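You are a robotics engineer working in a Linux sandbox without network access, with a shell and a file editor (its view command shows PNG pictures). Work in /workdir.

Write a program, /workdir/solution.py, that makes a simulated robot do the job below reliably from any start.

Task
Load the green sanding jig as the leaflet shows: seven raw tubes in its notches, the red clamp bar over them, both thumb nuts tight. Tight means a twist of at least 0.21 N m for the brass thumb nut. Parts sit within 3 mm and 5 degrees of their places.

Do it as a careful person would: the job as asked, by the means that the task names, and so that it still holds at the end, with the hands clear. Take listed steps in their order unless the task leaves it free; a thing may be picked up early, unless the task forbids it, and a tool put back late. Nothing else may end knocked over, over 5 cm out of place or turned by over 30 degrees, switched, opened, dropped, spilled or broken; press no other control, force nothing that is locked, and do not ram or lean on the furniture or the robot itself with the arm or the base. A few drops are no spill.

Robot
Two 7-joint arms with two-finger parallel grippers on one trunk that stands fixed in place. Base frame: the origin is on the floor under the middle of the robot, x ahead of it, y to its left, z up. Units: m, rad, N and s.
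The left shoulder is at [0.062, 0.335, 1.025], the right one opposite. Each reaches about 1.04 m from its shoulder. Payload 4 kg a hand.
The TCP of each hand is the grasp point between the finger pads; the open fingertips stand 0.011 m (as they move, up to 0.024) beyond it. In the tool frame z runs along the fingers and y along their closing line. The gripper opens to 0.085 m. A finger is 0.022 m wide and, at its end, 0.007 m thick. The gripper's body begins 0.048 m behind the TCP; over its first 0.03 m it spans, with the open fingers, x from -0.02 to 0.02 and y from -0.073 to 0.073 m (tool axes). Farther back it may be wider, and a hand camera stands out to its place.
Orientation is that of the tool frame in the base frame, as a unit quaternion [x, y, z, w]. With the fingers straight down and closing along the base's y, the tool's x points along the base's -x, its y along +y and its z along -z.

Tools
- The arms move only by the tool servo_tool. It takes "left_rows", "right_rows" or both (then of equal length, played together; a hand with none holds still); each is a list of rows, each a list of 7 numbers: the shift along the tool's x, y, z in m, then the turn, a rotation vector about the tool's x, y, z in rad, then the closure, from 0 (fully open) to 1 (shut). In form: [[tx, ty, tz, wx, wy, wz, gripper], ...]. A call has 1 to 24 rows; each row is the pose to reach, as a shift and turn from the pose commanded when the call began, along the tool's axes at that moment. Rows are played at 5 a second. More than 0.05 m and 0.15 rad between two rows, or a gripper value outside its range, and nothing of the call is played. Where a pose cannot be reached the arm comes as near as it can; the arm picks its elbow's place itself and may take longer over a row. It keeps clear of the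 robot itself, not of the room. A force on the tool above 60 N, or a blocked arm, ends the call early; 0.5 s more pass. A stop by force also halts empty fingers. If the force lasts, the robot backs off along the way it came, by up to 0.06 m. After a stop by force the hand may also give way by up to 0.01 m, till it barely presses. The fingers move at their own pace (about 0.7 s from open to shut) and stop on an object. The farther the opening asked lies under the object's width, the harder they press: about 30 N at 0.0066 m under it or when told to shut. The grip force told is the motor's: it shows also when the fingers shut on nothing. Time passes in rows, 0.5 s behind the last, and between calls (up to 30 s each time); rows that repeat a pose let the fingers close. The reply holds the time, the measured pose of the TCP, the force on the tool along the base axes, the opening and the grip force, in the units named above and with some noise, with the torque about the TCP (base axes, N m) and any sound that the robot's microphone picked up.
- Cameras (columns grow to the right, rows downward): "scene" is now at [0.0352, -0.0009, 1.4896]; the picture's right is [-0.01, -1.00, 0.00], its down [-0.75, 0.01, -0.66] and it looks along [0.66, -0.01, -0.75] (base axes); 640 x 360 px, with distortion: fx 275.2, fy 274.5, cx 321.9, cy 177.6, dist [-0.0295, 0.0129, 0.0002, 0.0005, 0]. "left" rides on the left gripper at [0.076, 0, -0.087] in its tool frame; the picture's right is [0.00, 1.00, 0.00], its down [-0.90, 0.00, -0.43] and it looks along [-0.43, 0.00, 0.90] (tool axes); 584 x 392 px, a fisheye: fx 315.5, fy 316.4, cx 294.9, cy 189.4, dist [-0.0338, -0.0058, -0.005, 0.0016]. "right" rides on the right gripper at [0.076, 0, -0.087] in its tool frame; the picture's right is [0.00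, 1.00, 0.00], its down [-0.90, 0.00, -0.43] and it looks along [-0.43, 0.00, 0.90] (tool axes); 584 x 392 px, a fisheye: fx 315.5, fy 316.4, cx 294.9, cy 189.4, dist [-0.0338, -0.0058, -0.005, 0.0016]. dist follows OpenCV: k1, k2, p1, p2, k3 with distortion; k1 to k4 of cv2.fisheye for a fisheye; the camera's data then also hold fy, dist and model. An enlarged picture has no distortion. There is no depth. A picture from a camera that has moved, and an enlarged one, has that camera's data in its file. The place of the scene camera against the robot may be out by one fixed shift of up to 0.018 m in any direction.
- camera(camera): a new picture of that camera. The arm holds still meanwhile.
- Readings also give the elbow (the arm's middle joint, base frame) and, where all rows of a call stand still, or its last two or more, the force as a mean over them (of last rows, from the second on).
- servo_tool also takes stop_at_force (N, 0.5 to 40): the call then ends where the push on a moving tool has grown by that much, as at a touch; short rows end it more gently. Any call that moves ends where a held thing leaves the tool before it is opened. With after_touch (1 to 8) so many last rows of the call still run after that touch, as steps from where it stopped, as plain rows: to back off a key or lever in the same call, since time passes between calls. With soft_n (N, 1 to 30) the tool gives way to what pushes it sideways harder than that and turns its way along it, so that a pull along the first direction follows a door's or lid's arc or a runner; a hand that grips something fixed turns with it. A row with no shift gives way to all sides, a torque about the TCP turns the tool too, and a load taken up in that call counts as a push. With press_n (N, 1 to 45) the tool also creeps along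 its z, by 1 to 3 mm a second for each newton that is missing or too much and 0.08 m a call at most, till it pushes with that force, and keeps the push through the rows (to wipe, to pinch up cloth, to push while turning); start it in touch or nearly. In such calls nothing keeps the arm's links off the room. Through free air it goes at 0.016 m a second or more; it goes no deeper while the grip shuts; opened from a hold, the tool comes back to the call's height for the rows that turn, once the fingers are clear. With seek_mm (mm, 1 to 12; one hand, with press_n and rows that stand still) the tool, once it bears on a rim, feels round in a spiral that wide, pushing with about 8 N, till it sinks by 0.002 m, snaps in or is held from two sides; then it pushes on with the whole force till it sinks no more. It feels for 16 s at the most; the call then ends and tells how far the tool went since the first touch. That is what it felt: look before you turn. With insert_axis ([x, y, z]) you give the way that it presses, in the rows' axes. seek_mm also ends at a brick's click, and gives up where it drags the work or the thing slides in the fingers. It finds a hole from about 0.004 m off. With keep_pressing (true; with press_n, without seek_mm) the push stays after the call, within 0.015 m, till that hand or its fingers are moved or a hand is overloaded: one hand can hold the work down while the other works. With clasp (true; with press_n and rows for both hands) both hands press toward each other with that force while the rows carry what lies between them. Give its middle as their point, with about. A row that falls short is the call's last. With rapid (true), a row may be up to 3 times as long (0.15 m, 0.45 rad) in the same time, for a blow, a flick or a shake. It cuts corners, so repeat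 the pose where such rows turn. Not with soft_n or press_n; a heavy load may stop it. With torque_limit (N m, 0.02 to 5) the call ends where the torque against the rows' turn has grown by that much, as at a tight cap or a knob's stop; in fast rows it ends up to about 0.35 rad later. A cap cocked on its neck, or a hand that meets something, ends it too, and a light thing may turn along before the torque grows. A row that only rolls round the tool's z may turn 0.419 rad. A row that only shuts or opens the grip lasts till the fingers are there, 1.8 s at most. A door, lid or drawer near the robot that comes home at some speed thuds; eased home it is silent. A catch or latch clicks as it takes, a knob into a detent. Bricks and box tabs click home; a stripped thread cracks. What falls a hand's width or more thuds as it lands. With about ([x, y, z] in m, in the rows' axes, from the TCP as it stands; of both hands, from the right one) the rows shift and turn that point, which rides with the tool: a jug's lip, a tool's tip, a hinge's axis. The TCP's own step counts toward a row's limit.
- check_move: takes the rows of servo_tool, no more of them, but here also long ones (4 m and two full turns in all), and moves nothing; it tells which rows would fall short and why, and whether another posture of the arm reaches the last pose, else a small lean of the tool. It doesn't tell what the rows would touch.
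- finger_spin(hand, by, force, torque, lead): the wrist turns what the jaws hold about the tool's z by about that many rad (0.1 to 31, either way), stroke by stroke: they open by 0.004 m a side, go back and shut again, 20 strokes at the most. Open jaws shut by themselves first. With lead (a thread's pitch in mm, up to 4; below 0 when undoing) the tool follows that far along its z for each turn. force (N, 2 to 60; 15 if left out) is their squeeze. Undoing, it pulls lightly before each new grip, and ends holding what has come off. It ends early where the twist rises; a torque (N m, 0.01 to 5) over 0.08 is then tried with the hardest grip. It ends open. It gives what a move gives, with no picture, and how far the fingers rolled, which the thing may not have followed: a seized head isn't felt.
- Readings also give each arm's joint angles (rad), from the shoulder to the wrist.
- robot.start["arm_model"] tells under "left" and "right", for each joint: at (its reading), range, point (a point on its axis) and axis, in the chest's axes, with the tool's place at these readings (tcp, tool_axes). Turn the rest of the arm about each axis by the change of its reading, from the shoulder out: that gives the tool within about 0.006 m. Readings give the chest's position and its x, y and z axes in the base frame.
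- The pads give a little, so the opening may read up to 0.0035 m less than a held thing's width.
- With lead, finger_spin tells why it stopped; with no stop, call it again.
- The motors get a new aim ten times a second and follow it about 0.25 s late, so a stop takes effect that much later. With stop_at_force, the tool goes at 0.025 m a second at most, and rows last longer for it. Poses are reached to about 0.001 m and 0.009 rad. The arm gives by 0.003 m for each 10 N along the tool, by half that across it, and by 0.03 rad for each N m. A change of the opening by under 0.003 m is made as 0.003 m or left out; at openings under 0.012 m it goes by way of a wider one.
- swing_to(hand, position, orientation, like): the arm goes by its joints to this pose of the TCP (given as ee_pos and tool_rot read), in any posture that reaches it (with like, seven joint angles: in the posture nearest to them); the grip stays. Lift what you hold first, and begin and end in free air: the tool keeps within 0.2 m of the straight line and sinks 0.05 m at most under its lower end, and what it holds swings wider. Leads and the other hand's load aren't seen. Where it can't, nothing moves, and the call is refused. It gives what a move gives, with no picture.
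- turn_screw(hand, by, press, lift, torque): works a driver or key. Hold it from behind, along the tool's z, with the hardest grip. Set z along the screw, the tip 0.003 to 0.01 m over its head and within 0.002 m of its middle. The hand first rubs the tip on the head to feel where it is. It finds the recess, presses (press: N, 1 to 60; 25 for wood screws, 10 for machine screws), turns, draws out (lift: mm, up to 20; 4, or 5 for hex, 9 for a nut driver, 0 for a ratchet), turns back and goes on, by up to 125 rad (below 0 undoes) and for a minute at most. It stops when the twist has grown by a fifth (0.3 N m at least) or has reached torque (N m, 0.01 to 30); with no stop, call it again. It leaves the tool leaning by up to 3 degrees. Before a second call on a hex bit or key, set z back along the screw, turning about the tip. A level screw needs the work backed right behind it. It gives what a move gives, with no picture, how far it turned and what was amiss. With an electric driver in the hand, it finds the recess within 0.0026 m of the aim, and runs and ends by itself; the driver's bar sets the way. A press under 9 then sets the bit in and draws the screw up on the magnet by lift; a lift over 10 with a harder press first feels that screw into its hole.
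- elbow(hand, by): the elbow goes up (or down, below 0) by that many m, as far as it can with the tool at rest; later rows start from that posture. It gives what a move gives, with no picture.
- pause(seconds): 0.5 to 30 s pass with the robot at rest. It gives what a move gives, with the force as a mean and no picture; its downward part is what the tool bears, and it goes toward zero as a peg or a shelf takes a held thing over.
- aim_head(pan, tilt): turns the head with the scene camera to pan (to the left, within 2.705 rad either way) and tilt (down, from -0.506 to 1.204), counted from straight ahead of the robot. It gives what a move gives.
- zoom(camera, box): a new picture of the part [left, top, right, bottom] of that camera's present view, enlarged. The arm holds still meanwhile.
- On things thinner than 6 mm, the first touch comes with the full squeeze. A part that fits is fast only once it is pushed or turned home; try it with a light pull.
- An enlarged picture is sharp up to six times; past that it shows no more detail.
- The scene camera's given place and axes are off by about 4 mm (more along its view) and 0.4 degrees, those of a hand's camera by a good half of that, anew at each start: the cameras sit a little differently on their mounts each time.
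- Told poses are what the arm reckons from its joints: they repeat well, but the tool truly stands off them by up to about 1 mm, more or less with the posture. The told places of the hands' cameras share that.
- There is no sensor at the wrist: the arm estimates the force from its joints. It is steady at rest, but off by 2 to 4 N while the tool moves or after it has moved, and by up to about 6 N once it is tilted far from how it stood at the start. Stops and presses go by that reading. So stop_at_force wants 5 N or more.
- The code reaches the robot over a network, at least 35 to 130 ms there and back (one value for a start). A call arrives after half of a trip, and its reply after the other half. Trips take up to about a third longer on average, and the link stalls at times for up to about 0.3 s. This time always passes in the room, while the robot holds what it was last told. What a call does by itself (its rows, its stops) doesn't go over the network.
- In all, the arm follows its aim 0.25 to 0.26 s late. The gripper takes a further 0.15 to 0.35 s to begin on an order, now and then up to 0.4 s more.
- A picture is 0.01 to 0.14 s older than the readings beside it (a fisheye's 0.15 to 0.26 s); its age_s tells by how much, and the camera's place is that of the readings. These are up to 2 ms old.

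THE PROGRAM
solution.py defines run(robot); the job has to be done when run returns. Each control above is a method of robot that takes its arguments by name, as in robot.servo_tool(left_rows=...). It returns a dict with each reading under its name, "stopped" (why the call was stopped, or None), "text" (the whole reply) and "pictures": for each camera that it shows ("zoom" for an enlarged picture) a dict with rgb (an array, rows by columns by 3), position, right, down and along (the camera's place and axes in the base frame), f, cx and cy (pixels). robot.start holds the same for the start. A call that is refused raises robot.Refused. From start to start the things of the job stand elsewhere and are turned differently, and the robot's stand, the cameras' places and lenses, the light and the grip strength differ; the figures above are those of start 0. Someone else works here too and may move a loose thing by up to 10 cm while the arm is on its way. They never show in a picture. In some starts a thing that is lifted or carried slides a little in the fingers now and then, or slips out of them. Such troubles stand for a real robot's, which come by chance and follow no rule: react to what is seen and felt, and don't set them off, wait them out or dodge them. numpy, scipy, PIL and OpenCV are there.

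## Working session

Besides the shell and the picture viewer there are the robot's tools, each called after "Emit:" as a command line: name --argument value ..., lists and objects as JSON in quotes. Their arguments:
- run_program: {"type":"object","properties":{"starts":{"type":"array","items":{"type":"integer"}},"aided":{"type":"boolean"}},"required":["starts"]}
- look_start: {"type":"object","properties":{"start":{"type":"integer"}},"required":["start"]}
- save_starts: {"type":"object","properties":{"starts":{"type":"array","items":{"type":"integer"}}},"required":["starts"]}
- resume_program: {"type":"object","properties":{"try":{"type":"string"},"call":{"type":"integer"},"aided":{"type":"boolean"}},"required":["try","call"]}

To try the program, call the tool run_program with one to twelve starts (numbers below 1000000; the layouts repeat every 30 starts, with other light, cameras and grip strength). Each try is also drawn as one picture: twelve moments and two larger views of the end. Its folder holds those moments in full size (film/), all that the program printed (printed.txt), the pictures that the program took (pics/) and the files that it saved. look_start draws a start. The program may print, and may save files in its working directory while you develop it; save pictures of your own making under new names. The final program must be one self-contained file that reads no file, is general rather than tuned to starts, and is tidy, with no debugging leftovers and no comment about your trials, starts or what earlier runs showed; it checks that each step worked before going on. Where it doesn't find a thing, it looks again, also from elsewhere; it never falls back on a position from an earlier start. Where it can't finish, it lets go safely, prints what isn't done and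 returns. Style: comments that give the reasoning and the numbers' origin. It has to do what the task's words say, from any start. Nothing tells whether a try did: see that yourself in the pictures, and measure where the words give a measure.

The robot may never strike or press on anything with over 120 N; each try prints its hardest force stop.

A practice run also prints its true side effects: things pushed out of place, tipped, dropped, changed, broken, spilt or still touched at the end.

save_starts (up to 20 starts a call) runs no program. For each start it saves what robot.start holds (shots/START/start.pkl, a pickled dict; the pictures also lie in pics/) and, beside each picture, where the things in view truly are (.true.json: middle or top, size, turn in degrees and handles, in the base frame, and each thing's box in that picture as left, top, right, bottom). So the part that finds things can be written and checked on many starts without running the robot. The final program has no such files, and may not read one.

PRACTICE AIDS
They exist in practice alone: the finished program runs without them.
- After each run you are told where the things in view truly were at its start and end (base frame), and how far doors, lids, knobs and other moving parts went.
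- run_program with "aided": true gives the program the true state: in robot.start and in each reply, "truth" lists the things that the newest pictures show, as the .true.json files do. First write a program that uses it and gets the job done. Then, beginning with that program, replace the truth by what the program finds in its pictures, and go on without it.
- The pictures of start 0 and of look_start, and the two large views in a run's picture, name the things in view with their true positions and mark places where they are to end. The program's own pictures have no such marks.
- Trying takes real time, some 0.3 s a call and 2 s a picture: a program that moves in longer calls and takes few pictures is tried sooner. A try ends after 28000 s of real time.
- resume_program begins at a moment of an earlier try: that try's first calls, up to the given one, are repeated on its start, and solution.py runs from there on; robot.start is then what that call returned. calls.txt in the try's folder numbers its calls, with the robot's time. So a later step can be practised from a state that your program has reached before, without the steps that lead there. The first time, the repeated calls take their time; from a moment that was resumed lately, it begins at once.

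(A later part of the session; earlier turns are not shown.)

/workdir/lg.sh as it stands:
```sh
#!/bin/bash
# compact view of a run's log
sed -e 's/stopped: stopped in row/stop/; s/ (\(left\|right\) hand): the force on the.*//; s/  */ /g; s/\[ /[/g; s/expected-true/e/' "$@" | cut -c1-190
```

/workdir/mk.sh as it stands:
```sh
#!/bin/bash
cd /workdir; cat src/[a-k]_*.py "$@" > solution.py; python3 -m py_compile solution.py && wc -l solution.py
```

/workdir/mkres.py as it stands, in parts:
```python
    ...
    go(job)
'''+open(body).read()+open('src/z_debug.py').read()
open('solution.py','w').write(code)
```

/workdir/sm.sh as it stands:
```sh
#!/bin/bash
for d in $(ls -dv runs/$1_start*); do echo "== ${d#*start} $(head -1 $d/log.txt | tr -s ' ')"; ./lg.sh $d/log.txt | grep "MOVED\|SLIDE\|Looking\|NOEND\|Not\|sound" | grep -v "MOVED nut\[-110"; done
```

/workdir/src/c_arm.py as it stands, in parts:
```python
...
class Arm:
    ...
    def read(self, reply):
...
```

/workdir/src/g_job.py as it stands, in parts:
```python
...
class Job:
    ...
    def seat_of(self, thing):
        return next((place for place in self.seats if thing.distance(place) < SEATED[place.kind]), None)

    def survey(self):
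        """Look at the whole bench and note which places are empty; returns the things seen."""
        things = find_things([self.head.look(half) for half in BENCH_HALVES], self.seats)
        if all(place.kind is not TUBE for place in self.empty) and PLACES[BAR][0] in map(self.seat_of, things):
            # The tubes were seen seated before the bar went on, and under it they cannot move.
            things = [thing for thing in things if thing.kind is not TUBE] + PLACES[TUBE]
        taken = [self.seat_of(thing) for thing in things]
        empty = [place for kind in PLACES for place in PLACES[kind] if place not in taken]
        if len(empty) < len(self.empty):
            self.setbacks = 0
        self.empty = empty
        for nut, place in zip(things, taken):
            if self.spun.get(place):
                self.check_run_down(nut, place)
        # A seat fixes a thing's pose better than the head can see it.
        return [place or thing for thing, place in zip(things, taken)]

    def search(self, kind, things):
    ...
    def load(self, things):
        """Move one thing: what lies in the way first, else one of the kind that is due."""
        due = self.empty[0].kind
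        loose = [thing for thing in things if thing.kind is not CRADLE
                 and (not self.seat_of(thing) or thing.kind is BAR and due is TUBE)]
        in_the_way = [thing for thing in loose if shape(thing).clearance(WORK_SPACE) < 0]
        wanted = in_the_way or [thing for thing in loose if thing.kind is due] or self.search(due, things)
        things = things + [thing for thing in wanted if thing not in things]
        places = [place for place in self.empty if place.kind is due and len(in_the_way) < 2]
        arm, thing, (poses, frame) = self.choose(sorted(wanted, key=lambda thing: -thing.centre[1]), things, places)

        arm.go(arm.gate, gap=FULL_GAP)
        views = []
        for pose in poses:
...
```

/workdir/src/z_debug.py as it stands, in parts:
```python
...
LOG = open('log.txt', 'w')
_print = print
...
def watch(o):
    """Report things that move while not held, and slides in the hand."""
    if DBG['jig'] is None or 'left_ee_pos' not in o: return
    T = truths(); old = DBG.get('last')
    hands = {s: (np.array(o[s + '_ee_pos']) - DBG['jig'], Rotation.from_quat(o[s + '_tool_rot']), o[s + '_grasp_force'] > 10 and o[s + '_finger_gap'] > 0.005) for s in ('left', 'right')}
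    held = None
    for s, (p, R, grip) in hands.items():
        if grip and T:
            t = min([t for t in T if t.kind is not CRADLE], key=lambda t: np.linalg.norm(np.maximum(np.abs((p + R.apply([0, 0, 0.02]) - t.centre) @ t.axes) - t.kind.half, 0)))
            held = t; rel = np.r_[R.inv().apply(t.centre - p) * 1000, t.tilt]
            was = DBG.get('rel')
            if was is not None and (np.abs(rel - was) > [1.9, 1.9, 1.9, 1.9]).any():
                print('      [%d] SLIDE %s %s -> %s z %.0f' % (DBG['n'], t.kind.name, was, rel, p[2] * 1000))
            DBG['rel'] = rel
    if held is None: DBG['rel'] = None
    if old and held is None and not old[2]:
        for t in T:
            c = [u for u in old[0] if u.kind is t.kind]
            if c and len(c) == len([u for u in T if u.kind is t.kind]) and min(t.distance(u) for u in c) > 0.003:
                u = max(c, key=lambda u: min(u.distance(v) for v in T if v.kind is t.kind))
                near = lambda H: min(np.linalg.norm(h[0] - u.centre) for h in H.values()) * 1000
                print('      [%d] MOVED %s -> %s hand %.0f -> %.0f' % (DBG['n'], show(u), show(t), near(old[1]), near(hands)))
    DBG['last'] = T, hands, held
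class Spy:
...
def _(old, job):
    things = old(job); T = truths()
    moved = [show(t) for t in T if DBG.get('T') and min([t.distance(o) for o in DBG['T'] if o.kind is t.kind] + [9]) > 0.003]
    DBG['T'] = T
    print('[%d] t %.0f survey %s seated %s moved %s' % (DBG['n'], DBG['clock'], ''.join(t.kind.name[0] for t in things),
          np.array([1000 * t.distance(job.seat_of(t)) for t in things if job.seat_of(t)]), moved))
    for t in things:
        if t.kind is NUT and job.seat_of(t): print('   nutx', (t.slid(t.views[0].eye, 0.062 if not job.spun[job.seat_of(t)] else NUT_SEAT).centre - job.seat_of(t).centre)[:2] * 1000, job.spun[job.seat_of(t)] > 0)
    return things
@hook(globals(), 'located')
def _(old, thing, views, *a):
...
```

Emit:
run_program --starts '[200,201,202,203,204,205,206,207,208,209,210,211]' --aided true

```text
start 200: the program crashed; ended at 383 s after 206 calls; force stops 0; side effects: none; picture: runs/027_start200/film.png
truly, at the start (base frame, m): raw tube middle [0.716, -0.29, 0.762], turned -1.0 degrees; raw tube middle [0.716, -0.259, 0.762], turned -1.0 degrees; raw tube middle [0.717, -0.228, 0.762], turned -1.0 degrees; raw tube middle [0.718, -0.197, 0.762], turned -1.0 degrees; raw tube middle [0.718, -0.166, 0.762], turned -1.0 degrees; raw tube middle [0.74, 0.081, 0.756], turned 52.0 degrees; raw tube middle [0.72, -0.104, 0.762], turned -1.0 degrees; red clamp bar middle [0.715, 0.278, 0.746], turned 0.0 degrees; brass thumb nut middle [0.793, 0.371, 0.748], turned 87.0 degrees; brass thumb nut middle [0.658, 0.361, 0.748], turned -107.0 degrees
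truly, at the end (base frame, m): raw tube middle [0.735, -0.006, 0.768], turned 0.0 degrees; raw tube middle [0.735, 0.022, 0.768], turned 0.0 degrees; raw tube middle [0.735, 0.05, 0.768], turned 0.0 degrees; raw tube middle [0.736, 0.079, 0.768], turned 0.0 degrees; raw tube middle [0.735, 0.107, 0.768], turned 0.0 degrees; raw tube middle [0.734, 0.163, 0.768], turned 0.0 degrees; raw tube middle [0.734, 0.134, 0.768], turned 0.0 degrees; red clamp bar middle [0.626, 0.078, 0.78], turned -90.0 degrees; brass thumb nut middle [0.625, 0.191, 0.802], turned 64.0 degrees; brass thumb nut middle [0.658, 0.361, 0.748], turned -107.0 degrees; long wooden cradle middle [0.718, -0.197, 0.751], turned -1.0 degrees
Traceback (most recent call last):
  File "solution.py", line 1375, in <lambda>
    new = lambda *a, **k: f(old, *a, **k)
                          ~^^^^^^^^^^^^^^
  File "solution.py", line 1428, in _
    try: old(Spy(robot))
         ~~~^^^^^^^^^^^^
  File "solution.py", line 1299, in run
    job.work()
    ~~~~~~~~^^
  File "solution.py", line 1015, in work
    things = self.survey()
  File "solution.py", line 1375, in <lambda>
    new = lambda *a, **k: f(old, *a, **k)
                          ~^^^^^^^^^^^^^^
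  File "solution.py", line 1395, in _
    if t.kind is NUT and job.seat_of(t): print('   nutx', (t.slid(t.views[0].eye, 0.062 if not job.spun[job.seat_of(t)] else NUT_SEAT).centre - job.seat_of(t).centre)[:2] * 1000, job.spun[job.seat_of(t)] > 0)
                                                                  ^^^^^^^
AttributeError: 'Thing' object has no attribute 'views'

start 201: the program crashed; ended at 438 s after 224 calls; force stops 0; side effects: none; picture: runs/027_start201/film.png
truly, at the start (base frame, m): raw tube middle [0.685, -0.373, 0.762], turned 0.0 degrees; raw tube middle [0.685, -0.342, 0.762], turned 0.0 degrees; raw tube middle [0.685, -0.311, 0.762], turned 0.0 degrees; raw tube middle [0.685, -0.28, 0.762], turned 0.0 degrees; raw tube middle [0.617, 0.005, 0.757], turned 85.0 degrees; raw tube middle [0.685, -0.218, 0.762], turned 0.0 degrees; raw tube middle [0.715, -0.019, 0.756], turned 79.0 degrees; red clamp bar middle [0.675, 0.158, 0.746], turned -2.0 degrees; brass thumb nut middle [0.571, 0.249, 0.748], turned -78.0 degrees; brass thumb nut middle [0.699, 0.219, 0.748], turned -117.0 degrees; long wooden cradle middle [0.685, -0.28, 0.751], turned 0.0 degrees
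truly, at the end (base frame, m): raw tube middle [0.685, -0.05, 0.768], turned 0.0 degrees; raw tube middle [0.685, -0.022, 0.768], turned 0.0 degrees; raw tube middle [0.684, 0.006, 0.768], turned 0.0 degrees; raw tube middle [0.684, 0.034, 0.768], turned 0.0 degrees; raw tube middle [0.684, -0.106, 0.768], turned 0.0 degrees; raw tube middle [0.685, -0.078, 0.768], turned 0.0 degrees; raw tube middle [0.685, 0.062, 0.768], turned 0.0 degrees; red clamp bar middle [0.575, -0.021, 0.78], turned -90.0 degrees; brass thumb nut middle [0.575, 0.091, 0.802], turned -99.0 degrees; brass thumb nut middle [0.699, 0.219, 0.748], turned -117.0 degrees; long wooden cradle middle [0.685, -0.28, 0.751], turned 0.0 degrees
Traceback (most recent call last):
  File "solution.py", line 1375, in <lambda>
    new = lambda *a, **k: f(old, *a, **k)
                          ~^^^^^^^^^^^^^^
  File "solution.py", line 1428, in _
    try: old(Spy(robot))
         ~~~^^^^^^^^^^^^
  File "solution.py", line 1299, in run
    job.work()
    ~~~~~~~~^^
  File "solution.py", line 1015, in work
    things = self.survey()
  File "solution.py", line 1375, in <lambda>
    new = lambda *a, **k: f(old, *a, **k)
                          ~^^^^^^^^^^^^^^
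  File "solution.py", line 1395, in _
    if t.kind is NUT and job.seat_of(t): print('   nutx', (t.slid(t.views[0].eye, 0.062 if not job.spun[job.seat_of(t)] else NUT_SEAT).centre - job.seat_of(t).centre)[:2] * 1000, job.spun[job.seat_of(t)] > 0)
                                                                  ^^^^^^^
AttributeError: 'Thing' object has no attribute 'views'

start 202: the program crashed; ended at 396 s after 206 calls; force stops 0; side effects: none; picture: runs/027_start202/film.png
truly, at the start (base frame, m): raw tube middle [0.699, -0.284, 0.762], turned -4.0 degrees; raw tube middle [0.701, -0.253, 0.762], turned -4.0 degrees; raw tube middle [0.704, -0.222, 0.762], turned -4.0 degrees; raw tube middle [0.706, -0.191, 0.762], turned -4.0 degrees; raw tube middle [0.708, -0.16, 0.762], turned -4.0 degrees; raw tube middle [0.71, -0.129, 0.762], turned -4.0 degrees; raw tube middle [0.713, -0.098, 0.762], turned -4.0 degrees; red clamp bar middle [0.688, 0.237, 0.746], turned -173.0 degrees; brass thumb nut middle [0.59, 0.314, 0.748], turned -150.0 degrees; brass thumb nut middle [0.831, 0.344, 0.748], turned -107.0 degrees; long wooden cradle middle [0.706, -0.191, 0.751], turned -4.0 degrees
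truly, at the end (base frame, m): raw tube middle [0.734, -0.006, 0.768], turned 0.0 degrees; raw tube middle [0.735, 0.023, 0.768], turned 0.0 degrees; raw tube middle [0.735, 0.051, 0.768], turned 0.0 degrees; raw tube middle [0.736, 0.078, 0.768], turned 0.0 degrees; raw tube middle [0.736, 0.106, 0.768], turned 0.0 degrees; raw tube middle [0.735, 0.134, 0.768], turned 0.0 degrees; raw tube middle [0.736, 0.163, 0.768], turned 0.0 degrees; red clamp bar middle [0.625, 0.077, 0.78], turned 90.0 degrees; brass thumb nut middle [0.625, 0.191, 0.802], turned -172.0 degrees; brass thumb nut middle [0.831, 0.344, 0.748], turned -107.0 degrees; long wooden cradle middle [0.706, -0.191, 0.751], turned -4.0 degrees
Traceback (most recent call last):
  File "solution.py", line 1375, in <lambda>
    new = lambda *a, **k: f(old, *a, **k)
                          ~^^^^^^^^^^^^^^
  File "solution.py", line 1428, in _
    try: old(Spy(robot))
         ~~~^^^^^^^^^^^^
  File "solution.py", line 1299, in run
    job.work()
    ~~~~~~~~^^
  File "solution.py", line 1015, in work
    things = self.survey()
  File "solution.py", line 1375, in <lambda>
    new = lambda *a, **k: f(old, *a, **k)
                          ~^^^^^^^^^^^^^^
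  File "solution.py", line 1395, in _
    if t.kind is NUT and job.seat_of(t): print('   nutx', (t.slid(t.views[0].eye, 0.062 if not job.spun[job.seat_of(t)] else NUT_SEAT).centre - job.seat_of(t).centre)[:2] * 1000, job.spun[job.seat_of(t)] > 0)
                                                                  ^^^^^^^
AttributeError: 'Thing' object has no attribute 'views'

start 203: the program crashed; ended at 467 s after 245 calls; force stops 0; side effects: none; picture: runs/027_start203/film.png
truly, at the start (base frame, m): raw tube middle [0.672, -0.375, 0.762], turned -1.0 degrees; raw tube middle [0.672, -0.344, 0.762], turned -1.0 degrees; raw tube middle [0.673, -0.313, 0.762], turned -1.0 degrees; raw tube middle [0.674, -0.282, 0.762], turned -1.0 degrees; raw tube middle [0.674, -0.251, 0.762], turned -1.0 degrees; raw tube middle [0.77, -0.017, 0.756], turned -91.0 degrees; raw tube middle [0.635, 0.069, 0.757], turned 120.0 degrees; red clamp bar middle [0.637, 0.172, 0.746], turned -4.0 degrees; brass thumb nut middle [0.662, 0.263, 0.748], turned 133.0 degrees; brass thumb nut middle [0.837, 0.239, 0.748], turned -22.0 degrees; long wooden cradle middle [0.674, -0.282, 0.751], turned -1.0 degrees
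truly, at the end (base frame, m): raw tube middle [0.686, -0.106, 0.768], turned 0.0 degrees; raw tube middle [0.686, -0.078, 0.768], turned 0.0 degrees; raw tube middle [0.686, -0.049, 0.768], turned 0.0 degrees; raw tube middle [0.685, -0.022, 0.768], turned 0.0 degrees; raw tube middle [0.685, 0.005, 0.768], turned 0.0 degrees; raw tube middle [0.685, 0.033, 0.768], turned 180.0 degrees; raw tube middle [0.686, 0.062, 0.768], turned 0.0 degrees; red clamp bar middle [0.575, -0.022, 0.78], turned -90.0 degrees; brass thumb nut middle [0.575, 0.091, 0.802], turned 112.0 degrees; brass thumb nut middle [0.837, 0.239, 0.748], turned -22.0 degrees; long wooden cradle middle [0.674, -0.283, 0.751], turned -1.0 degrees
Traceback (most recent call last):
  File "solution.py", line 1375, in <lambda>
    new = lambda *a, **k: f(old, *a, **k)
                          ~^^^^^^^^^^^^^^
  File "solution.py", line 1428, in _
    try: old(Spy(robot))
         ~~~^^^^^^^^^^^^
  File "solution.py", line 1299, in run
    job.work()
    ~~~~~~~~^^
  File "solution.py", line 1015, in work
    things = self.survey()
  File "solution.py", line 1375, in <lambda>
    new = lambda *a, **k: f(old, *a, **k)
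                          ~^^^^^^^^^^^^^^
  File "solution.py", line 1395, in _
    if t.kind is NUT and job.seat_of(t): print('   nutx', (t.slid(t.views[0].eye, 0.062 if not job.spun[job.seat_of(t)] else NUT_SEAT).centre - job.seat_of(t).centre)[:2] * 1000, job.spun[job.seat_of(t)] > 0)
                                                                  ^^^^^^^
AttributeError: 'Thing' object has no attribute 'views'

start 204: the program crashed; ended at 386 s after 206 calls; force stops 0; side effects: none; picture: runs/027_start204/film.png
truly, at the start (base frame, m): raw tube middle [0.662, -0.438, 0.762], turned -2.0 degrees; raw tube middle [0.663, -0.407, 0.762], turned -2.0 degrees; raw tube middle [0.664, -0.376, 0.762], turned -2.0 degrees; raw tube middle [0.666, -0.345, 0.762], turned -2.0 degrees; raw tube middle [0.667, -0.314, 0.762], turned -2.0 degrees; raw tube middle [0.668, -0.283, 0.762], turned -2.0 degrees; raw tube middle [0.682, -0.221, 0.746], turned 2.0 degrees; red clamp bar middle [0.647, 0.094, 0.746], turned 1.0 degrees; brass thumb nut middle [0.728, 0.222, 0.748], turned 67.0 degrees; brass thumb nut middle [0.833, 0.17, 0.748], turned -2.0 degrees; long wooden cradle middle [0.666, -0.345, 0.751], turned -2.0 degrees; leaflet middle [0.919, -0.072, 0.885], turned -90.0 degrees
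truly, at the end (base frame, m): raw tube middle [0.685, -0.128, 0.768], turned 0.0 degrees; raw tube middle [0.685, -0.099, 0.768], turned 0.0 degrees; raw tube middle [0.684, -0.071, 0.768], turned 0.0 degrees; raw tube middle [0.685, -0.043, 0.768], turned 0.0 degrees; raw tube middle [0.685, -0.015, 0.768], turned 0.0 degrees; raw tube middle [0.686, 0.013, 0.768], turned 0.0 degrees; raw tube middle [0.685, -0.156, 0.768], turned 0.0 degrees; red clamp bar middle [0.575, -0.073, 0.78], turned -90.0 degrees; brass thumb nut middle [0.728, 0.222, 0.748], turned 67.0 degrees; brass thumb nut middle [0.575, 0.041, 0.802], turned -24.0 degrees; long wooden cradle middle [0.666, -0.345, 0.751], turned -2.0 degrees
Traceback (most recent call last):
  File "solution.py", line 1375, in <lambda>
    new = lambda *a, **k: f(old, *a, **k)
                          ~^^^^^^^^^^^^^^
  File "solution.py", line 1428, in _
    try: old(Spy(robot))
         ~~~^^^^^^^^^^^^
  File "solution.py", line 1299, in run
    job.work()
    ~~~~~~~~^^
  File "solution.py", line 1015, in work
    things = self.survey()
  File "solution.py", line 1375, in <lambda>
    new = lambda *a, **k: f(old, *a, **k)
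                          ~^^^^^^^^^^^^^^
  File "solution.py", line 1395, in _
    if t.kind is NUT and job.seat_of(t): print('   nutx', (t.slid(t.views[0].eye, 0.062 if not job.spun[job.seat_of(t)] else NUT_SEAT).centre - job.seat_of(t).centre)[:2] * 1000, job.spun[job.seat_of(t)] > 0)
                                                                  ^^^^^^^
AttributeError: 'Thing' object has no attribute 'views'

start 205: the program crashed; ended at 390 s after 205 calls; force stops 0; side effects: none; picture: runs/027_start205/film.png
truly, at the start (base frame, m): raw tube middle [0.666, -0.371, 0.762], turned 0.0 degrees; raw tube middle [0.666, -0.34, 0.762], turned 0.0 degrees; raw tube middle [0.666, -0.309, 0.762], turned 0.0 degrees; raw tube middle [0.666, -0.278, 0.762], turned 0.0 degrees; raw tube middle [0.666, -0.247, 0.762], turned 0.0 degrees; raw tube middle [0.665, -0.216, 0.762], turned 0.0 degrees; raw tube middle [0.727, 0.056, 0.757], turned -71.0 degrees; red clamp bar middle [0.694, 0.153, 0.746], turned -5.0 degrees; brass thumb nut middle [0.62, 0.271, 0.748], turned 71.0 degrees; brass thumb nut middle [0.753, 0.218, 0.748], turned -95.0 degrees; long wooden cradle middle [0.666, -0.278, 0.751], turned 0.0 degrees; dustpan middle [0.77, 0.6, 1.129], turned 0.0 degrees
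truly, at the end (base frame, m): raw tube middle [0.685, -0.107, 0.768], turned 0.0 degrees; raw tube middle [0.685, -0.077, 0.768], turned 0.0 degrees; raw tube middle [0.686, -0.05, 0.768], turned 0.0 degrees; raw tube middle [0.685, -0.022, 0.768], turned 0.0 degrees; raw tube middle [0.684, 0.006, 0.768], turned 0.0 degrees; raw tube middle [0.685, 0.035, 0.768], turned 0.0 degrees; raw tube middle [0.684, 0.062, 0.768], turned 0.0 degrees; red clamp bar middle [0.575, -0.022, 0.78], turned -90.0 degrees; brass thumb nut middle [0.575, 0.091, 0.802], turned 73.0 degrees; brass thumb nut middle [0.753, 0.218, 0.748], turned -95.0 degrees; long wooden cradle middle [0.666, -0.278, 0.751], turned 0.0 degrees
Traceback (most recent call last):
  File "solution.py", line 1375, in <lambda>
    new = lambda *a, **k: f(old, *a, **k)
                          ~^^^^^^^^^^^^^^
  File "solution.py", line 1428, in _
    try: old(Spy(robot))
         ~~~^^^^^^^^^^^^
  File "solution.py", line 1299, in run
    job.work()
    ~~~~~~~~^^
  File "solution.py", line 1015, in work
    things = self.survey()
  File "solution.py", line 1375, in <lambda>
    new = lambda *a, **k: f(old, *a, **k)
                          ~^^^^^^^^^^^^^^
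  File "solution.py", line 1395, in _
    if t.kind is NUT and job.seat_of(t): print('   nutx', (t.slid(t.views[0].eye, 0.062 if not job.spun[job.seat_of(t)] else NUT_SEAT).centre - job.seat_of(t).centre)[:2] * 1000, job.spun[job.seat_of(t)] > 0)
                                                                  ^^^^^^^
AttributeError: 'Thing' object has no attribute 'views'

start 206: the program crashed; ended at 388 s after 205 calls; force stops 0; side effects: none; picture: runs/027_start206/film.png
truly, at the start (base frame, m): raw tube middle [0.708, -0.231, 0.762], turned -4.0 degrees; raw tube middle [0.711, -0.2, 0.762], turned -4.0 degrees; raw tube middle [0.713, -0.169, 0.762], turned -4.0 degrees; raw tube middle [0.715, -0.138, 0.762], turned -4.0 degrees; raw tube middle [0.718, -0.107, 0.762], turned -4.0 degrees; raw tube middle [0.643, 0.242, 0.756], turned -56.0 degrees; raw tube middle [0.722, -0.045, 0.762], turned -4.0 degrees; red clamp bar middle [0.721, 0.341, 0.746], turned -2.0 degrees; brass thumb nut middle [0.78, 0.404, 0.748], turned -61.0 degrees; brass thumb nut middle [0.663, 0.422, 0.748], turned -29.0 degrees; long wooden cradle middle [0.715, -0.138, 0.751], turned -4.0 degrees
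truly, at the end (base frame, m): raw tube middle [0.735, 0.044, 0.768], turned 0.0 degrees; raw tube middle [0.735, 0.072, 0.768], turned 0.0 degrees; raw tube middle [0.735, 0.101, 0.768], turned 0.0 degrees; raw tube middle [0.736, 0.128, 0.768], turned 0.0 degrees; raw tube middle [0.735, 0.156, 0.768], turned 0.0 degrees; raw tube middle [0.736, 0.212, 0.768], turned 0.0 degrees; raw tube middle [0.734, 0.185, 0.768], turned 0.0 degrees; red clamp bar middle [0.625, 0.128, 0.78], turned -90.0 degrees; brass thumb nut middle [0.625, 0.241, 0.802], turned -61.0 degrees; brass thumb nut middle [0.663, 0.422, 0.748], turned -29.0 degrees
Traceback (most recent call last):
  File "solution.py", line 1375, in <lambda>
    new = lambda *a, **k: f(old, *a, **k)
                          ~^^^^^^^^^^^^^^
  File "solution.py", line 1428, in _
    try: old(Spy(robot))
         ~~~^^^^^^^^^^^^
  File "solution.py", line 1299, in run
    job.work()
    ~~~~~~~~^^
  File "solution.py", line 1015, in work
    things = self.survey()
  File "solution.py", line 1375, in <lambda>
    new = lambda *a, **k: f(old, *a, **k)
                          ~^^^^^^^^^^^^^^
  File "solution.py", line 1395, in _
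    if t.kind is NUT and job.seat_of(t): print('   nutx', (t.slid(t.views[0].eye, 0.062 if not job.spun[job.seat_of(t)] else NUT_SEAT).centre - job.seat_of(t).centre)[:2] * 1000, job.spun[job.seat_of(t)] > 0)
                                                                  ^^^^^^^
AttributeError: 'Thing' object has no attribute 'views'

start 207: the program crashed; ended at 395 s after 208 calls; force stops 0; side effects: none; picture: runs/027_start207/film.png
truly, at the start (base frame, m): raw tube middle [0.685, -0.323, 0.762], turned 0.0 degrees; raw tube middle [0.738, -0.359, 0.746], turned -1.0 degrees; raw tube middle [0.685, -0.261, 0.762], turned 0.0 degrees; raw tube middle [0.685, -0.23, 0.762], turned 0.0 degrees; raw tube middle [0.685, -0.199, 0.762], turned 0.0 degrees; raw tube middle [0.685, -0.168, 0.762], turned 0.0 degrees; raw tube middle [0.685, -0.137, 0.762], turned 0.0 degrees; red clamp bar middle [0.662, 0.331, 0.746], turned 8.0 degrees; brass thumb nut middle [0.76, 0.223, 0.748], turned 35.0 degrees; brass thumb nut middle [0.574, 0.221, 0.748], turned -84.0 degrees; long wooden cradle middle [0.685, -0.23, 0.751], turned 0.0 degrees; leaflet middle [0.919, 0.028, 0.885], turned -90.0 degrees
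truly, at the end (base frame, m): raw tube middle [0.686, 0.112, 0.768], turned 0.0 degrees; raw tube middle [0.686, -0.056, 0.768], turned 0.0 degrees; raw tube middle [0.684, -0.028, 0.768], turned 0.0 degrees; raw tube middle [0.686, 0.0, 0.768], turned 0.0 degrees; raw tube middle [0.686, 0.029, 0.768], turned 0.0 degrees; raw tube middle [0.685, 0.056, 0.768], turned 0.0 degrees; raw tube middle [0.685, 0.084, 0.768], turned 0.0 degrees; red clamp bar middle [0.575, 0.028, 0.78], turned -90.0 degrees; brass thumb nut middle [0.76, 0.223, 0.748], turned 35.0 degrees; brass thumb nut middle [0.575, 0.141, 0.802], turned -84.0 degrees; long wooden cradle middle [0.685, -0.23, 0.751], turned 0.0 degrees
Traceback (most recent call last):
  File "solution.py", line 1375, in <lambda>
    new = lambda *a, **k: f(old, *a, **k)
                          ~^^^^^^^^^^^^^^
  File "solution.py", line 1428, in _
    try: old(Spy(robot))
         ~~~^^^^^^^^^^^^
  File "solution.py", line 1299, in run
    job.work()
    ~~~~~~~~^^
  File "solution.py", line 1015, in work
    things = self.survey()
  File "solution.py", line 1375, in <lambda>
    new = lambda *a, **k: f(old, *a, **k)
                          ~^^^^^^^^^^^^^^
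  File "solution.py", line 1395, in _
    if t.kind is NUT and job.seat_of(t): print('   nutx', (t.slid(t.views[0].eye, 0.062 if not job.spun[job.seat_of(t)] else NUT_SEAT).centre - job.seat_of(t).centre)[:2] * 1000, job.spun[job.seat_of(t)] > 0)
                                                                  ^^^^^^^
AttributeError: 'Thing' object has no attribute 'views'

start 208: the program crashed; ended at 385 s after 206 calls; force stops 0; side effects: none; picture: runs/027_start208/film.png
truly, at the start (base frame, m): raw tube middle [0.67, -0.279, 0.762], turned 4.0 degrees; raw tube middle [0.667, -0.248, 0.762], turned 4.0 degrees; raw tube middle [0.665, -0.217, 0.762], turned 4.0 degrees; raw tube middle [0.663, -0.186, 0.762], turned 4.0 degrees; raw tube middle [0.656, 0.108, 0.756], turned -62.0 degrees; raw tube middle [0.658, -0.124, 0.762], turned 4.0 degrees; raw tube middle [0.655, -0.093, 0.762], turned 4.0 degrees; red clamp bar middle [0.675, 0.277, 0.746], turned 0.0 degrees; brass thumb nut middle [0.771, 0.348, 0.748], turned 44.0 degrees; brass thumb nut middle [0.589, 0.336, 0.748], turned 32.0 degrees; long wooden cradle middle [0.663, -0.186, 0.751], turned 4.0 degrees
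truly, at the end (base frame, m): raw tube middle [0.685, -0.006, 0.768], turned 0.0 degrees; raw tube middle [0.686, 0.022, 0.768], turned 0.0 degrees; raw tube middle [0.685, 0.05, 0.768], turned 0.0 degrees; raw tube middle [0.685, 0.079, 0.768], turned 0.0 degrees; raw tube middle [0.686, 0.162, 0.768], turned 0.0 degrees; raw tube middle [0.685, 0.106, 0.768], turned 0.0 degrees; raw tube middle [0.684, 0.134, 0.768], turned 0.0 degrees; red clamp bar middle [0.575, 0.078, 0.781], turned -90.0 degrees; brass thumb nut middle [0.771, 0.348, 0.748], turned 44.0 degrees; brass thumb nut middle [0.575, 0.191, 0.802], turned 10.0 degrees; long wooden cradle middle [0.663, -0.186, 0.751], turned 4.0 degrees
Traceback (most recent call last):
  File "solution.py", line 1375, in <lambda>
    new = lambda *a, **k: f(old, *a, **k)
                          ~^^^^^^^^^^^^^^
  File "solution.py", line 1428, in _
    try: old(Spy(robot))
         ~~~^^^^^^^^^^^^
  File "solution.py", line 1299, in run
    job.work()
    ~~~~~~~~^^
  File "solution.py", line 1015, in work
    things = self.survey()
  File "solution.py", line 1375, in <lambda>
    new = lambda *a, **k: f(old, *a, **k)
                          ~^^^^^^^^^^^^^^
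  File "solution.py", line 1395, in _
    if t.kind is NUT and job.seat_of(t): print('   nutx', (t.slid(t.views[0].eye, 0.062 if not job.spun[job.seat_of(t)] else NUT_SEAT).centre - job.seat_of(t).centre)[:2] * 1000, job.spun[job.seat_of(t)] > 0)
                                                                  ^^^^^^^
AttributeError: 'Thing' object has no attribute 'views'

start 209: the program crashed; ended at 450 s after 228 calls; force stops 0; side effects: none; picture: runs/027_start209/film.png
truly, at the start (base frame, m): raw tube middle [0.671, -0.228, 0.762], turned 1.0 degrees; raw tube middle [0.647, -0.019, 0.746], turned 1.0 degrees; raw tube middle [0.67, -0.166, 0.762], turned 1.0 degrees; raw tube middle [0.669, -0.135, 0.762], turned 1.0 degrees; raw tube middle [0.669, -0.104, 0.762], turned 1.0 degrees; raw tube middle [0.668, -0.073, 0.762], turned 1.0 degrees; raw tube middle [0.627, 0.182, 0.759], turned -102.0 degrees; red clamp bar middle [0.675, 0.308, 0.746], turned -2.0 degrees; brass thumb nut middle [0.644, 0.401, 0.748], turned -141.0 degrees; brass thumb nut middle [0.731, 0.422, 0.748], turned 173.0 degrees; long wooden cradle middle [0.669, -0.135, 0.751], turned 1.0 degrees
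truly, at the end (base frame, m): raw tube middle [0.686, 0.129, 0.768], turned 0.0 degrees; raw tube middle [0.686, 0.044, 0.768], turned 0.0 degrees; raw tube middle [0.685, 0.073, 0.768], turned 0.0 degrees; raw tube middle [0.685, 0.101, 0.768], turned 0.0 degrees; raw tube middle [0.684, 0.157, 0.768], turned 0.0 degrees; raw tube middle [0.685, 0.185, 0.768], turned 0.0 degrees; raw tube middle [0.685, 0.212, 0.768], turned 0.0 degrees; red clamp bar middle [0.575, 0.127, 0.78], turned -90.0 degrees; brass thumb nut middle [0.575, 0.241, 0.802], turned -140.0 degrees; brass thumb nut middle [0.731, 0.422, 0.748], turned 173.0 degrees
Traceback (most recent call last):
  File "solution.py", line 1375, in <lambda>
    new = lambda *a, **k: f(old, *a, **k)
                          ~^^^^^^^^^^^^^^
  File "solution.py", line 1428, in _
    try: old(Spy(robot))
         ~~~^^^^^^^^^^^^
  File "solution.py", line 1299, in run
    job.work()
    ~~~~~~~~^^
  File "solution.py", line 1015, in work
    things = self.survey()
  File "solution.py", line 1375, in <lambda>
    new = lambda *a, **k: f(old, *a, **k)
                          ~^^^^^^^^^^^^^^
  File "solution.py", line 1395, in _
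    if t.kind is NUT and job.seat_of(t): print('   nutx', (t.slid(t.views[0].eye, 0.062 if not job.spun[job.seat_of(t)] else NUT_SEAT).centre - job.seat_of(t).centre)[:2] * 1000, job.spun[job.seat_of(t)] > 0)
                                                                  ^^^^^^^
AttributeError: 'Thing' object has no attribute 'views'

start 210: the program crashed; ended at 380 s after 206 calls; force stops 0; side effects: none; picture: runs/027_start210/film.png
truly, at the start (base frame, m): raw tube middle [0.706, -0.374, 0.762], turned -2.0 degrees; raw tube middle [0.707, -0.343, 0.762], turned -2.0 degrees; raw tube middle [0.709, -0.312, 0.762], turned -2.0 degrees; raw tube middle [0.71, -0.281, 0.762], turned -2.0 degrees; raw tube middle [0.711, -0.25, 0.762], turned -2.0 degrees; raw tube middle [0.712, -0.219, 0.762], turned -2.0 degrees; raw tube middle [0.714, -0.188, 0.762], turned -2.0 degrees; red clamp bar middle [0.755, 0.157, 0.746], turned 2.0 degrees; brass thumb nut middle [0.584, 0.228, 0.748], turned -80.0 degrees; brass thumb nut middle [0.708, 0.257, 0.748], turned -104.0 degrees; long wooden cradle middle [0.71, -0.281, 0.751], turned -2.0 degrees
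truly, at the end (base frame, m): raw tube middle [0.735, -0.107, 0.768], turned 0.0 degrees; raw tube middle [0.736, -0.077, 0.768], turned 0.0 degrees; raw tube middle [0.735, -0.05, 0.768], turned 0.0 degrees; raw tube middle [0.736, -0.022, 0.768], turned 0.0 degrees; raw tube middle [0.735, 0.007, 0.768], turned 0.0 degrees; raw tube middle [0.736, 0.035, 0.768], turned 0.0 degrees; raw tube middle [0.735, 0.063, 0.768], turned 0.0 degrees; red clamp bar middle [0.626, -0.022, 0.78], turned -90.0 degrees; brass thumb nut middle [0.625, 0.091, 0.802], turned -80.0 degrees; brass thumb nut middle [0.708, 0.257, 0.748], turned -104.0 degrees; long wooden cradle middle [0.71, -0.281, 0.751], turned -2.0 degrees
Traceback (most recent call last):
  File "solution.py", line 1375, in <lambda>
    new = lambda *a, **k: f(old, *a, **k)
                          ~^^^^^^^^^^^^^^
  File "solution.py", line 1428, in _
    try: old(Spy(robot))
         ~~~^^^^^^^^^^^^
  File "solution.py", line 1299, in run
    job.work()
    ~~~~~~~~^^
  File "solution.py", line 1015, in work
    things = self.survey()
  File "solution.py", line 1375, in <lambda>
    new = lambda *a, **k: f(old, *a, **k)
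                          ~^^^^^^^^^^^^^^
  File "solution.py", line 1395, in _
    if t.kind is NUT and job.seat_of(t): print('   nutx', (t.slid(t.views[0].eye, 0.062 if not job.spun[job.seat_of(t)] else NUT_SEAT).centre - job.seat_of(t).centre)[:2] * 1000, job.spun[job.seat_of(t)] > 0)
                                                                  ^^^^^^^
AttributeError: 'Thing' object has no attribute 'views'

start 211: the program crashed; ended at 385 s after 208 calls; force stops 0; side effects: none; picture: runs/027_start211/film.png
truly, at the start (base frame, m): raw tube middle [0.661, -0.327, 0.762], turned -3.0 degrees; raw tube middle [0.663, -0.296, 0.762], turned -3.0 degrees; raw tube middle [0.664, -0.265, 0.762], turned -3.0 degrees; raw tube middle [0.665, -0.234, 0.762], turned -3.0 degrees; raw tube middle [0.61, 0.1, 0.758], turned -96.0 degrees; raw tube middle [0.668, -0.172, 0.762], turned -3.0 degrees; raw tube middle [0.669, -0.141, 0.762], turned -3.0 degrees; red clamp bar middle [0.66, 0.195, 0.746], turned -179.0 degrees; brass thumb nut middle [0.593, 0.355, 0.748], turned 20.0 degrees; brass thumb nut middle [0.528, 0.277, 0.748], turned 109.0 degrees; long wooden cradle middle [0.665, -0.234, 0.751], turned -3.0 degrees
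truly, at the end (base frame, m): raw tube middle [0.686, -0.056, 0.768], turned 0.0 degrees; raw tube middle [0.686, -0.027, 0.768], turned 0.0 degrees; raw tube middle [0.686, 0.001, 0.768], turned 0.0 degrees; raw tube middle [0.685, 0.029, 0.768], turned 0.0 degrees; raw tube middle [0.685, 0.112, 0.768], turned 0.0 degrees; raw tube middle [0.685, 0.056, 0.768], turned 0.0 degrees; raw tube middle [0.685, 0.085, 0.768], turned 0.0 degrees; red clamp bar middle [0.575, 0.028, 0.78], turned 90.0 degrees; brass thumb nut middle [0.593, 0.355, 0.748], turned 20.0 degrees; brass thumb nut middle [0.575, 0.141, 0.802], turned 87.0 degrees; long wooden cradle middle [0.665, -0.234, 0.751], turned -3.0 degrees
Traceback (most recent call last):
  File "solution.py", line 1375, in <lambda>
    new = lambda *a, **k: f(old, *a, **k)
                          ~^^^^^^^^^^^^^^
  File "solution.py", line 1428, in _
    try: old(Spy(robot))
         ~~~^^^^^^^^^^^^
  File "solution.py", line 1299, in run
    job.work()
    ~~~~~~~~^^
  File "solution.py", line 1015, in work
    things = self.survey()
  File "solution.py", line 1375, in <lambda>
    new = lambda *a, **k: f(old, *a, **k)
                          ~^^^^^^^^^^^^^^
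  File "solution.py", line 1395, in _
    if t.kind is NUT and job.seat_of(t): print('   nutx', (t.slid(t.views[0].eye, 0.062 if not job.spun[job.seat_of(t)] else NUT_SEAT).centre - job.seat_of(t).centre)[:2] * 1000, job.spun[job.seat_of(t)] > 0)
                                                                  ^^^^^^^
AttributeError: 'Thing' object has no attribute 'views'
```

```bash
cd /workdir && python3 - <<'EOF'
p='src/g_job.py'; s=open(p).read()
s=s.replace("""        # A seat fixes a thing's pose better than the head can see it.
        return [place or thing for thing, place in zip(things, taken)]
""","""        return things
""")
s=s.replace("""        in_the_way = [thing for thing in loose if""","""        # A seat fixes a thing's pose better than the head can see it.
        things = [thing if thing in loose else self.seat_of(thing) or thing for thing in things]
        in_the_way = [thing for thing in loose if""")
open(p,'w').write(s)
p='src/z_debug.py'; s=open(p).read()
s=s.replace("""    try: old(Spy(robot))
""","""    try: old(Spy(robot))
    except Exception:
        import traceback; tb = traceback.format_exc(); _print(tb, file=LOG); _print('CRASH', tb.split('\\n')[-2])
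""")
s=s.replace("""rel = np.r_[R.inv().apply(t.centre - p) * 1000, t.tilt]""","""rel = np.r_[R.inv().apply(t.centre - p) * 1000, 0]""")
open(p,'w').write(s)
EOF
./mk.sh src/z_debug.py; ./sm.sh 027 | grep -v "^==" ; ./sm.sh 027 | grep "^==" | awk '{print $2,$(NF-2),$(NF-1),$NF}' | tr '\n' ';'
```

```text
1434 solution.py
 [54] SLIDE tube [20.7 -0.1 20.5 1. ] -> [20.7 -1.1 20.7 4. ] z 104
 [55] SLIDE tube [20.7 -1.1 20.7 4. ] -> [19.7 -1. 20.2 7. ] z 104
 [73] SLIDE tube [121.3 -0.9 41.8 1. ] -> [116.7 -1.5 61. 10. ] z 106
 [74] SLIDE tube [116.7 -1.5 61. 10. ] -> [115.5 -1.9 63. 11. ] z 106
 [75] SLIDE tube [115.5 -1.9 63. 11. ] -> [119.2 -1.2 50.6 5. ] z 61
 [76] SLIDE tube [119.2 -1.2 50.6 5. ] -> [120.5 -1. 41.5 3. ] z 44
 [238] SLIDE nut [0.6 0.6 19.3 0. ] -> [0.5 0.1 18.8 6. ] z 106
 [239] SLIDE nut [0.5 0.1 18.8 6. ] -> [0.7 0.1 17.6 0. ] z 80
 [198] SLIDE nut [-0.3 0.6 18.1 7. ] -> [-0.6 0.4 17.5 0. ] z 106
 [182] SLIDE bar [0.5 0.8 23. 0. ] -> [0.3 0.2 22.6 3. ] z 106
 [183] SLIDE bar [0.3 0.2 22.6 3. ] -> [0.7 0.1 23.3 7. ] z 105
 [165] SLIDE tube [120.3 0.4 22. 157. ] -> [120.8 -0.2 22. 150. ] z 105
200 0.86 0.79 0.81;201 0.9 0.89 0.9;202 0.92 0.88 0.86;203 0.87 0.86 0.82;204 0.93 0.86 0.9;205 0.96 0.89 0.88;206 0.81 0.82 0.82;207 0.94 0.87 0.86;208 0.83 0.8 0.77;209 0.78 0.83 0.84;210 0.93 0.89 0.87;211 0.92 0.9 0.88;
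```

```bash
cd /workdir && ./lg.sh runs/027_start203/log.txt | sed -n 2,36p | cut -c1-170; grep -h " along " runs/02[5-7]*/log.txt | awk '{print ($4<0?-$4:$4)}' | sort -n | uniq -c | tr '\n' ' '
```

```text
[43] t 66 survey ctttttttbnn seated [] moved []
 located tube[-49.5 92.9 16.4 -60.6 0. ] err [0.5 1.9 -0.6] h-11 t0 -> ('[0.9 2.6 -0.6] h-3 t0', 'sup 0.93', 'p-0')
 located bar[-48.2 193.9 6. -4.4 0. ] err [-0.2 -0.1 0. ] h-6 t0 -> ('[1.3 0.3 -0. ] h-6 t0', 'sup 0.87', 'p0')
 [49] right along -20 tilt 0.00 beyond 21.5 open 31 h 120 roll -0.1 -> tube[-9.4 -167.6 22. -1.1 0. ] roll 0.0 via 0
 end tube 0.50 -0.50 0.50 -0.50
 [54] SLIDE tube [20.7 -0.1 20.5 1. ] -> [20.7 -1.1 20.7 4. ] z 104
 [55] SLIDE tube [20.7 -1.1 20.7 4. ] -> [19.7 -1. 20.2 7. ] z 104
 [55] carried gap 12.5 e [-0.4 1.4 -1.3] h-1 t7
 put e [-0.4 -0.6 -0. ] h-1 t0
[63] t 113 survey ctttttttbnn seated [] moved ['tube[-9. -167. 22. -1. 0.]']
 located tube[85.2 5.4 16.4 -90.4 0. ] err [0.2 0.4 0.4] h10 t0 -> ('[-0.3 -0.7 0.3] h5 t0', 'sup 0.94', 'p-0')
 located tube[-8.6 -167.3 22.1 -0.7 0. ] err [0.4 -0.3 0.1] h4 t0 -> None
 located bar[-48.2 193.9 6. -4.3 0. ] err [-0.2 -0.1 0. ] h-6 t0 -> None
 [68] right along -120 tilt 0.15 beyond 23.2 open 31 h 89 roll -0.1 -> tube[-10. -198.4 22. -1. 0. ] roll 0.0 via 0
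 end tube 0.50 -0.50 -0.21 -0.15
 [73] SLIDE tube [121.3 -0.9 41.8 1. ] -> [116.7 -1.5 61. 10. ] z 106
 [74] SLIDE tube [116.7 -1.5 61. 10. ] -> [115.5 -1.9 63. 11. ] z 106
 [74] carried gap 12.5 e [-1. -0.4 21.7] h-18 t11
 [75] SLIDE tube [115.5 -1.9 63. 11. ] -> [119.2 -1.2 50.6 5. ] z 61
 [76] SLIDE tube [119.2 -1.2 50.6 5. ] -> [120.5 -1. 41.5 3. ] z 44
 put e [-3. -0.4 -0. ] h-0 t0
[82] t 160 survey ctttttttbnn seated [] moved ['tube[-7. -198. 22. 179. 0.]']
 located tube[-8.3 -167.5 22.1 -0.8 0. ] err [0.7 -0.5 0.1] h3 t0 -> ('[-0. -0.4 0.1] h3 t0', 'sup 0.68', 'p0')
 located tube[-6.9 -198.9 22.1 -0.6 0. ] err [0.1 -0.9 0.1] h7 t0 -> ('[-0.1 -0.9 0.1] h8 t0', 'sup 0.69', 'p0')
 [87] right along 0 tilt 0.30 beyond 17.5 open 19 h -1 roll 0.0 -> tube[0. 84. 28. -0. 0.] roll 0.0 via 0
 end tube 0.50 -0.50 0.46 -0.50
 [92] carried gap 12.5 e [0. 1. 0.7] h0 t0
 put e [-1. 1. -0.] h0 t0
[100] t 193 survey ctttttttbnn seated [0.] moved ['tube[1. 83. 28. 0. 0.]']
 located tube[-7. -199. 22.1 -0.6 0. ] err [0. -1. 0.1] h7 t0 -> ('[-0.1 -0.6 0.1] h4 t0', 'sup 0.69', 'p0')
 located tube[-10.8 -230.1 22.1 -0.9 0. ] err [0.2 -1.1 0.1] h1 t0 -> ('[-0.2 -0.9 0.1] h-2 t0', 'sup 0.67', 'p0')
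 [105] right along 0 tilt 0.15 beyond 17.5 open 19 h -1 roll 0.0 -> tube[0. 56. 28. -0. 0.] roll 0.0 via 0
 end tube 0.47 -0.50 0.49 -0.50
 [110] carried gap 12.5 e [0. 2. -0.3] h0 t0
 put e [0. 1. -0.] h0 t0
    354 0       4 17      19 20       1 34       6 40       2 80       3 120 
```

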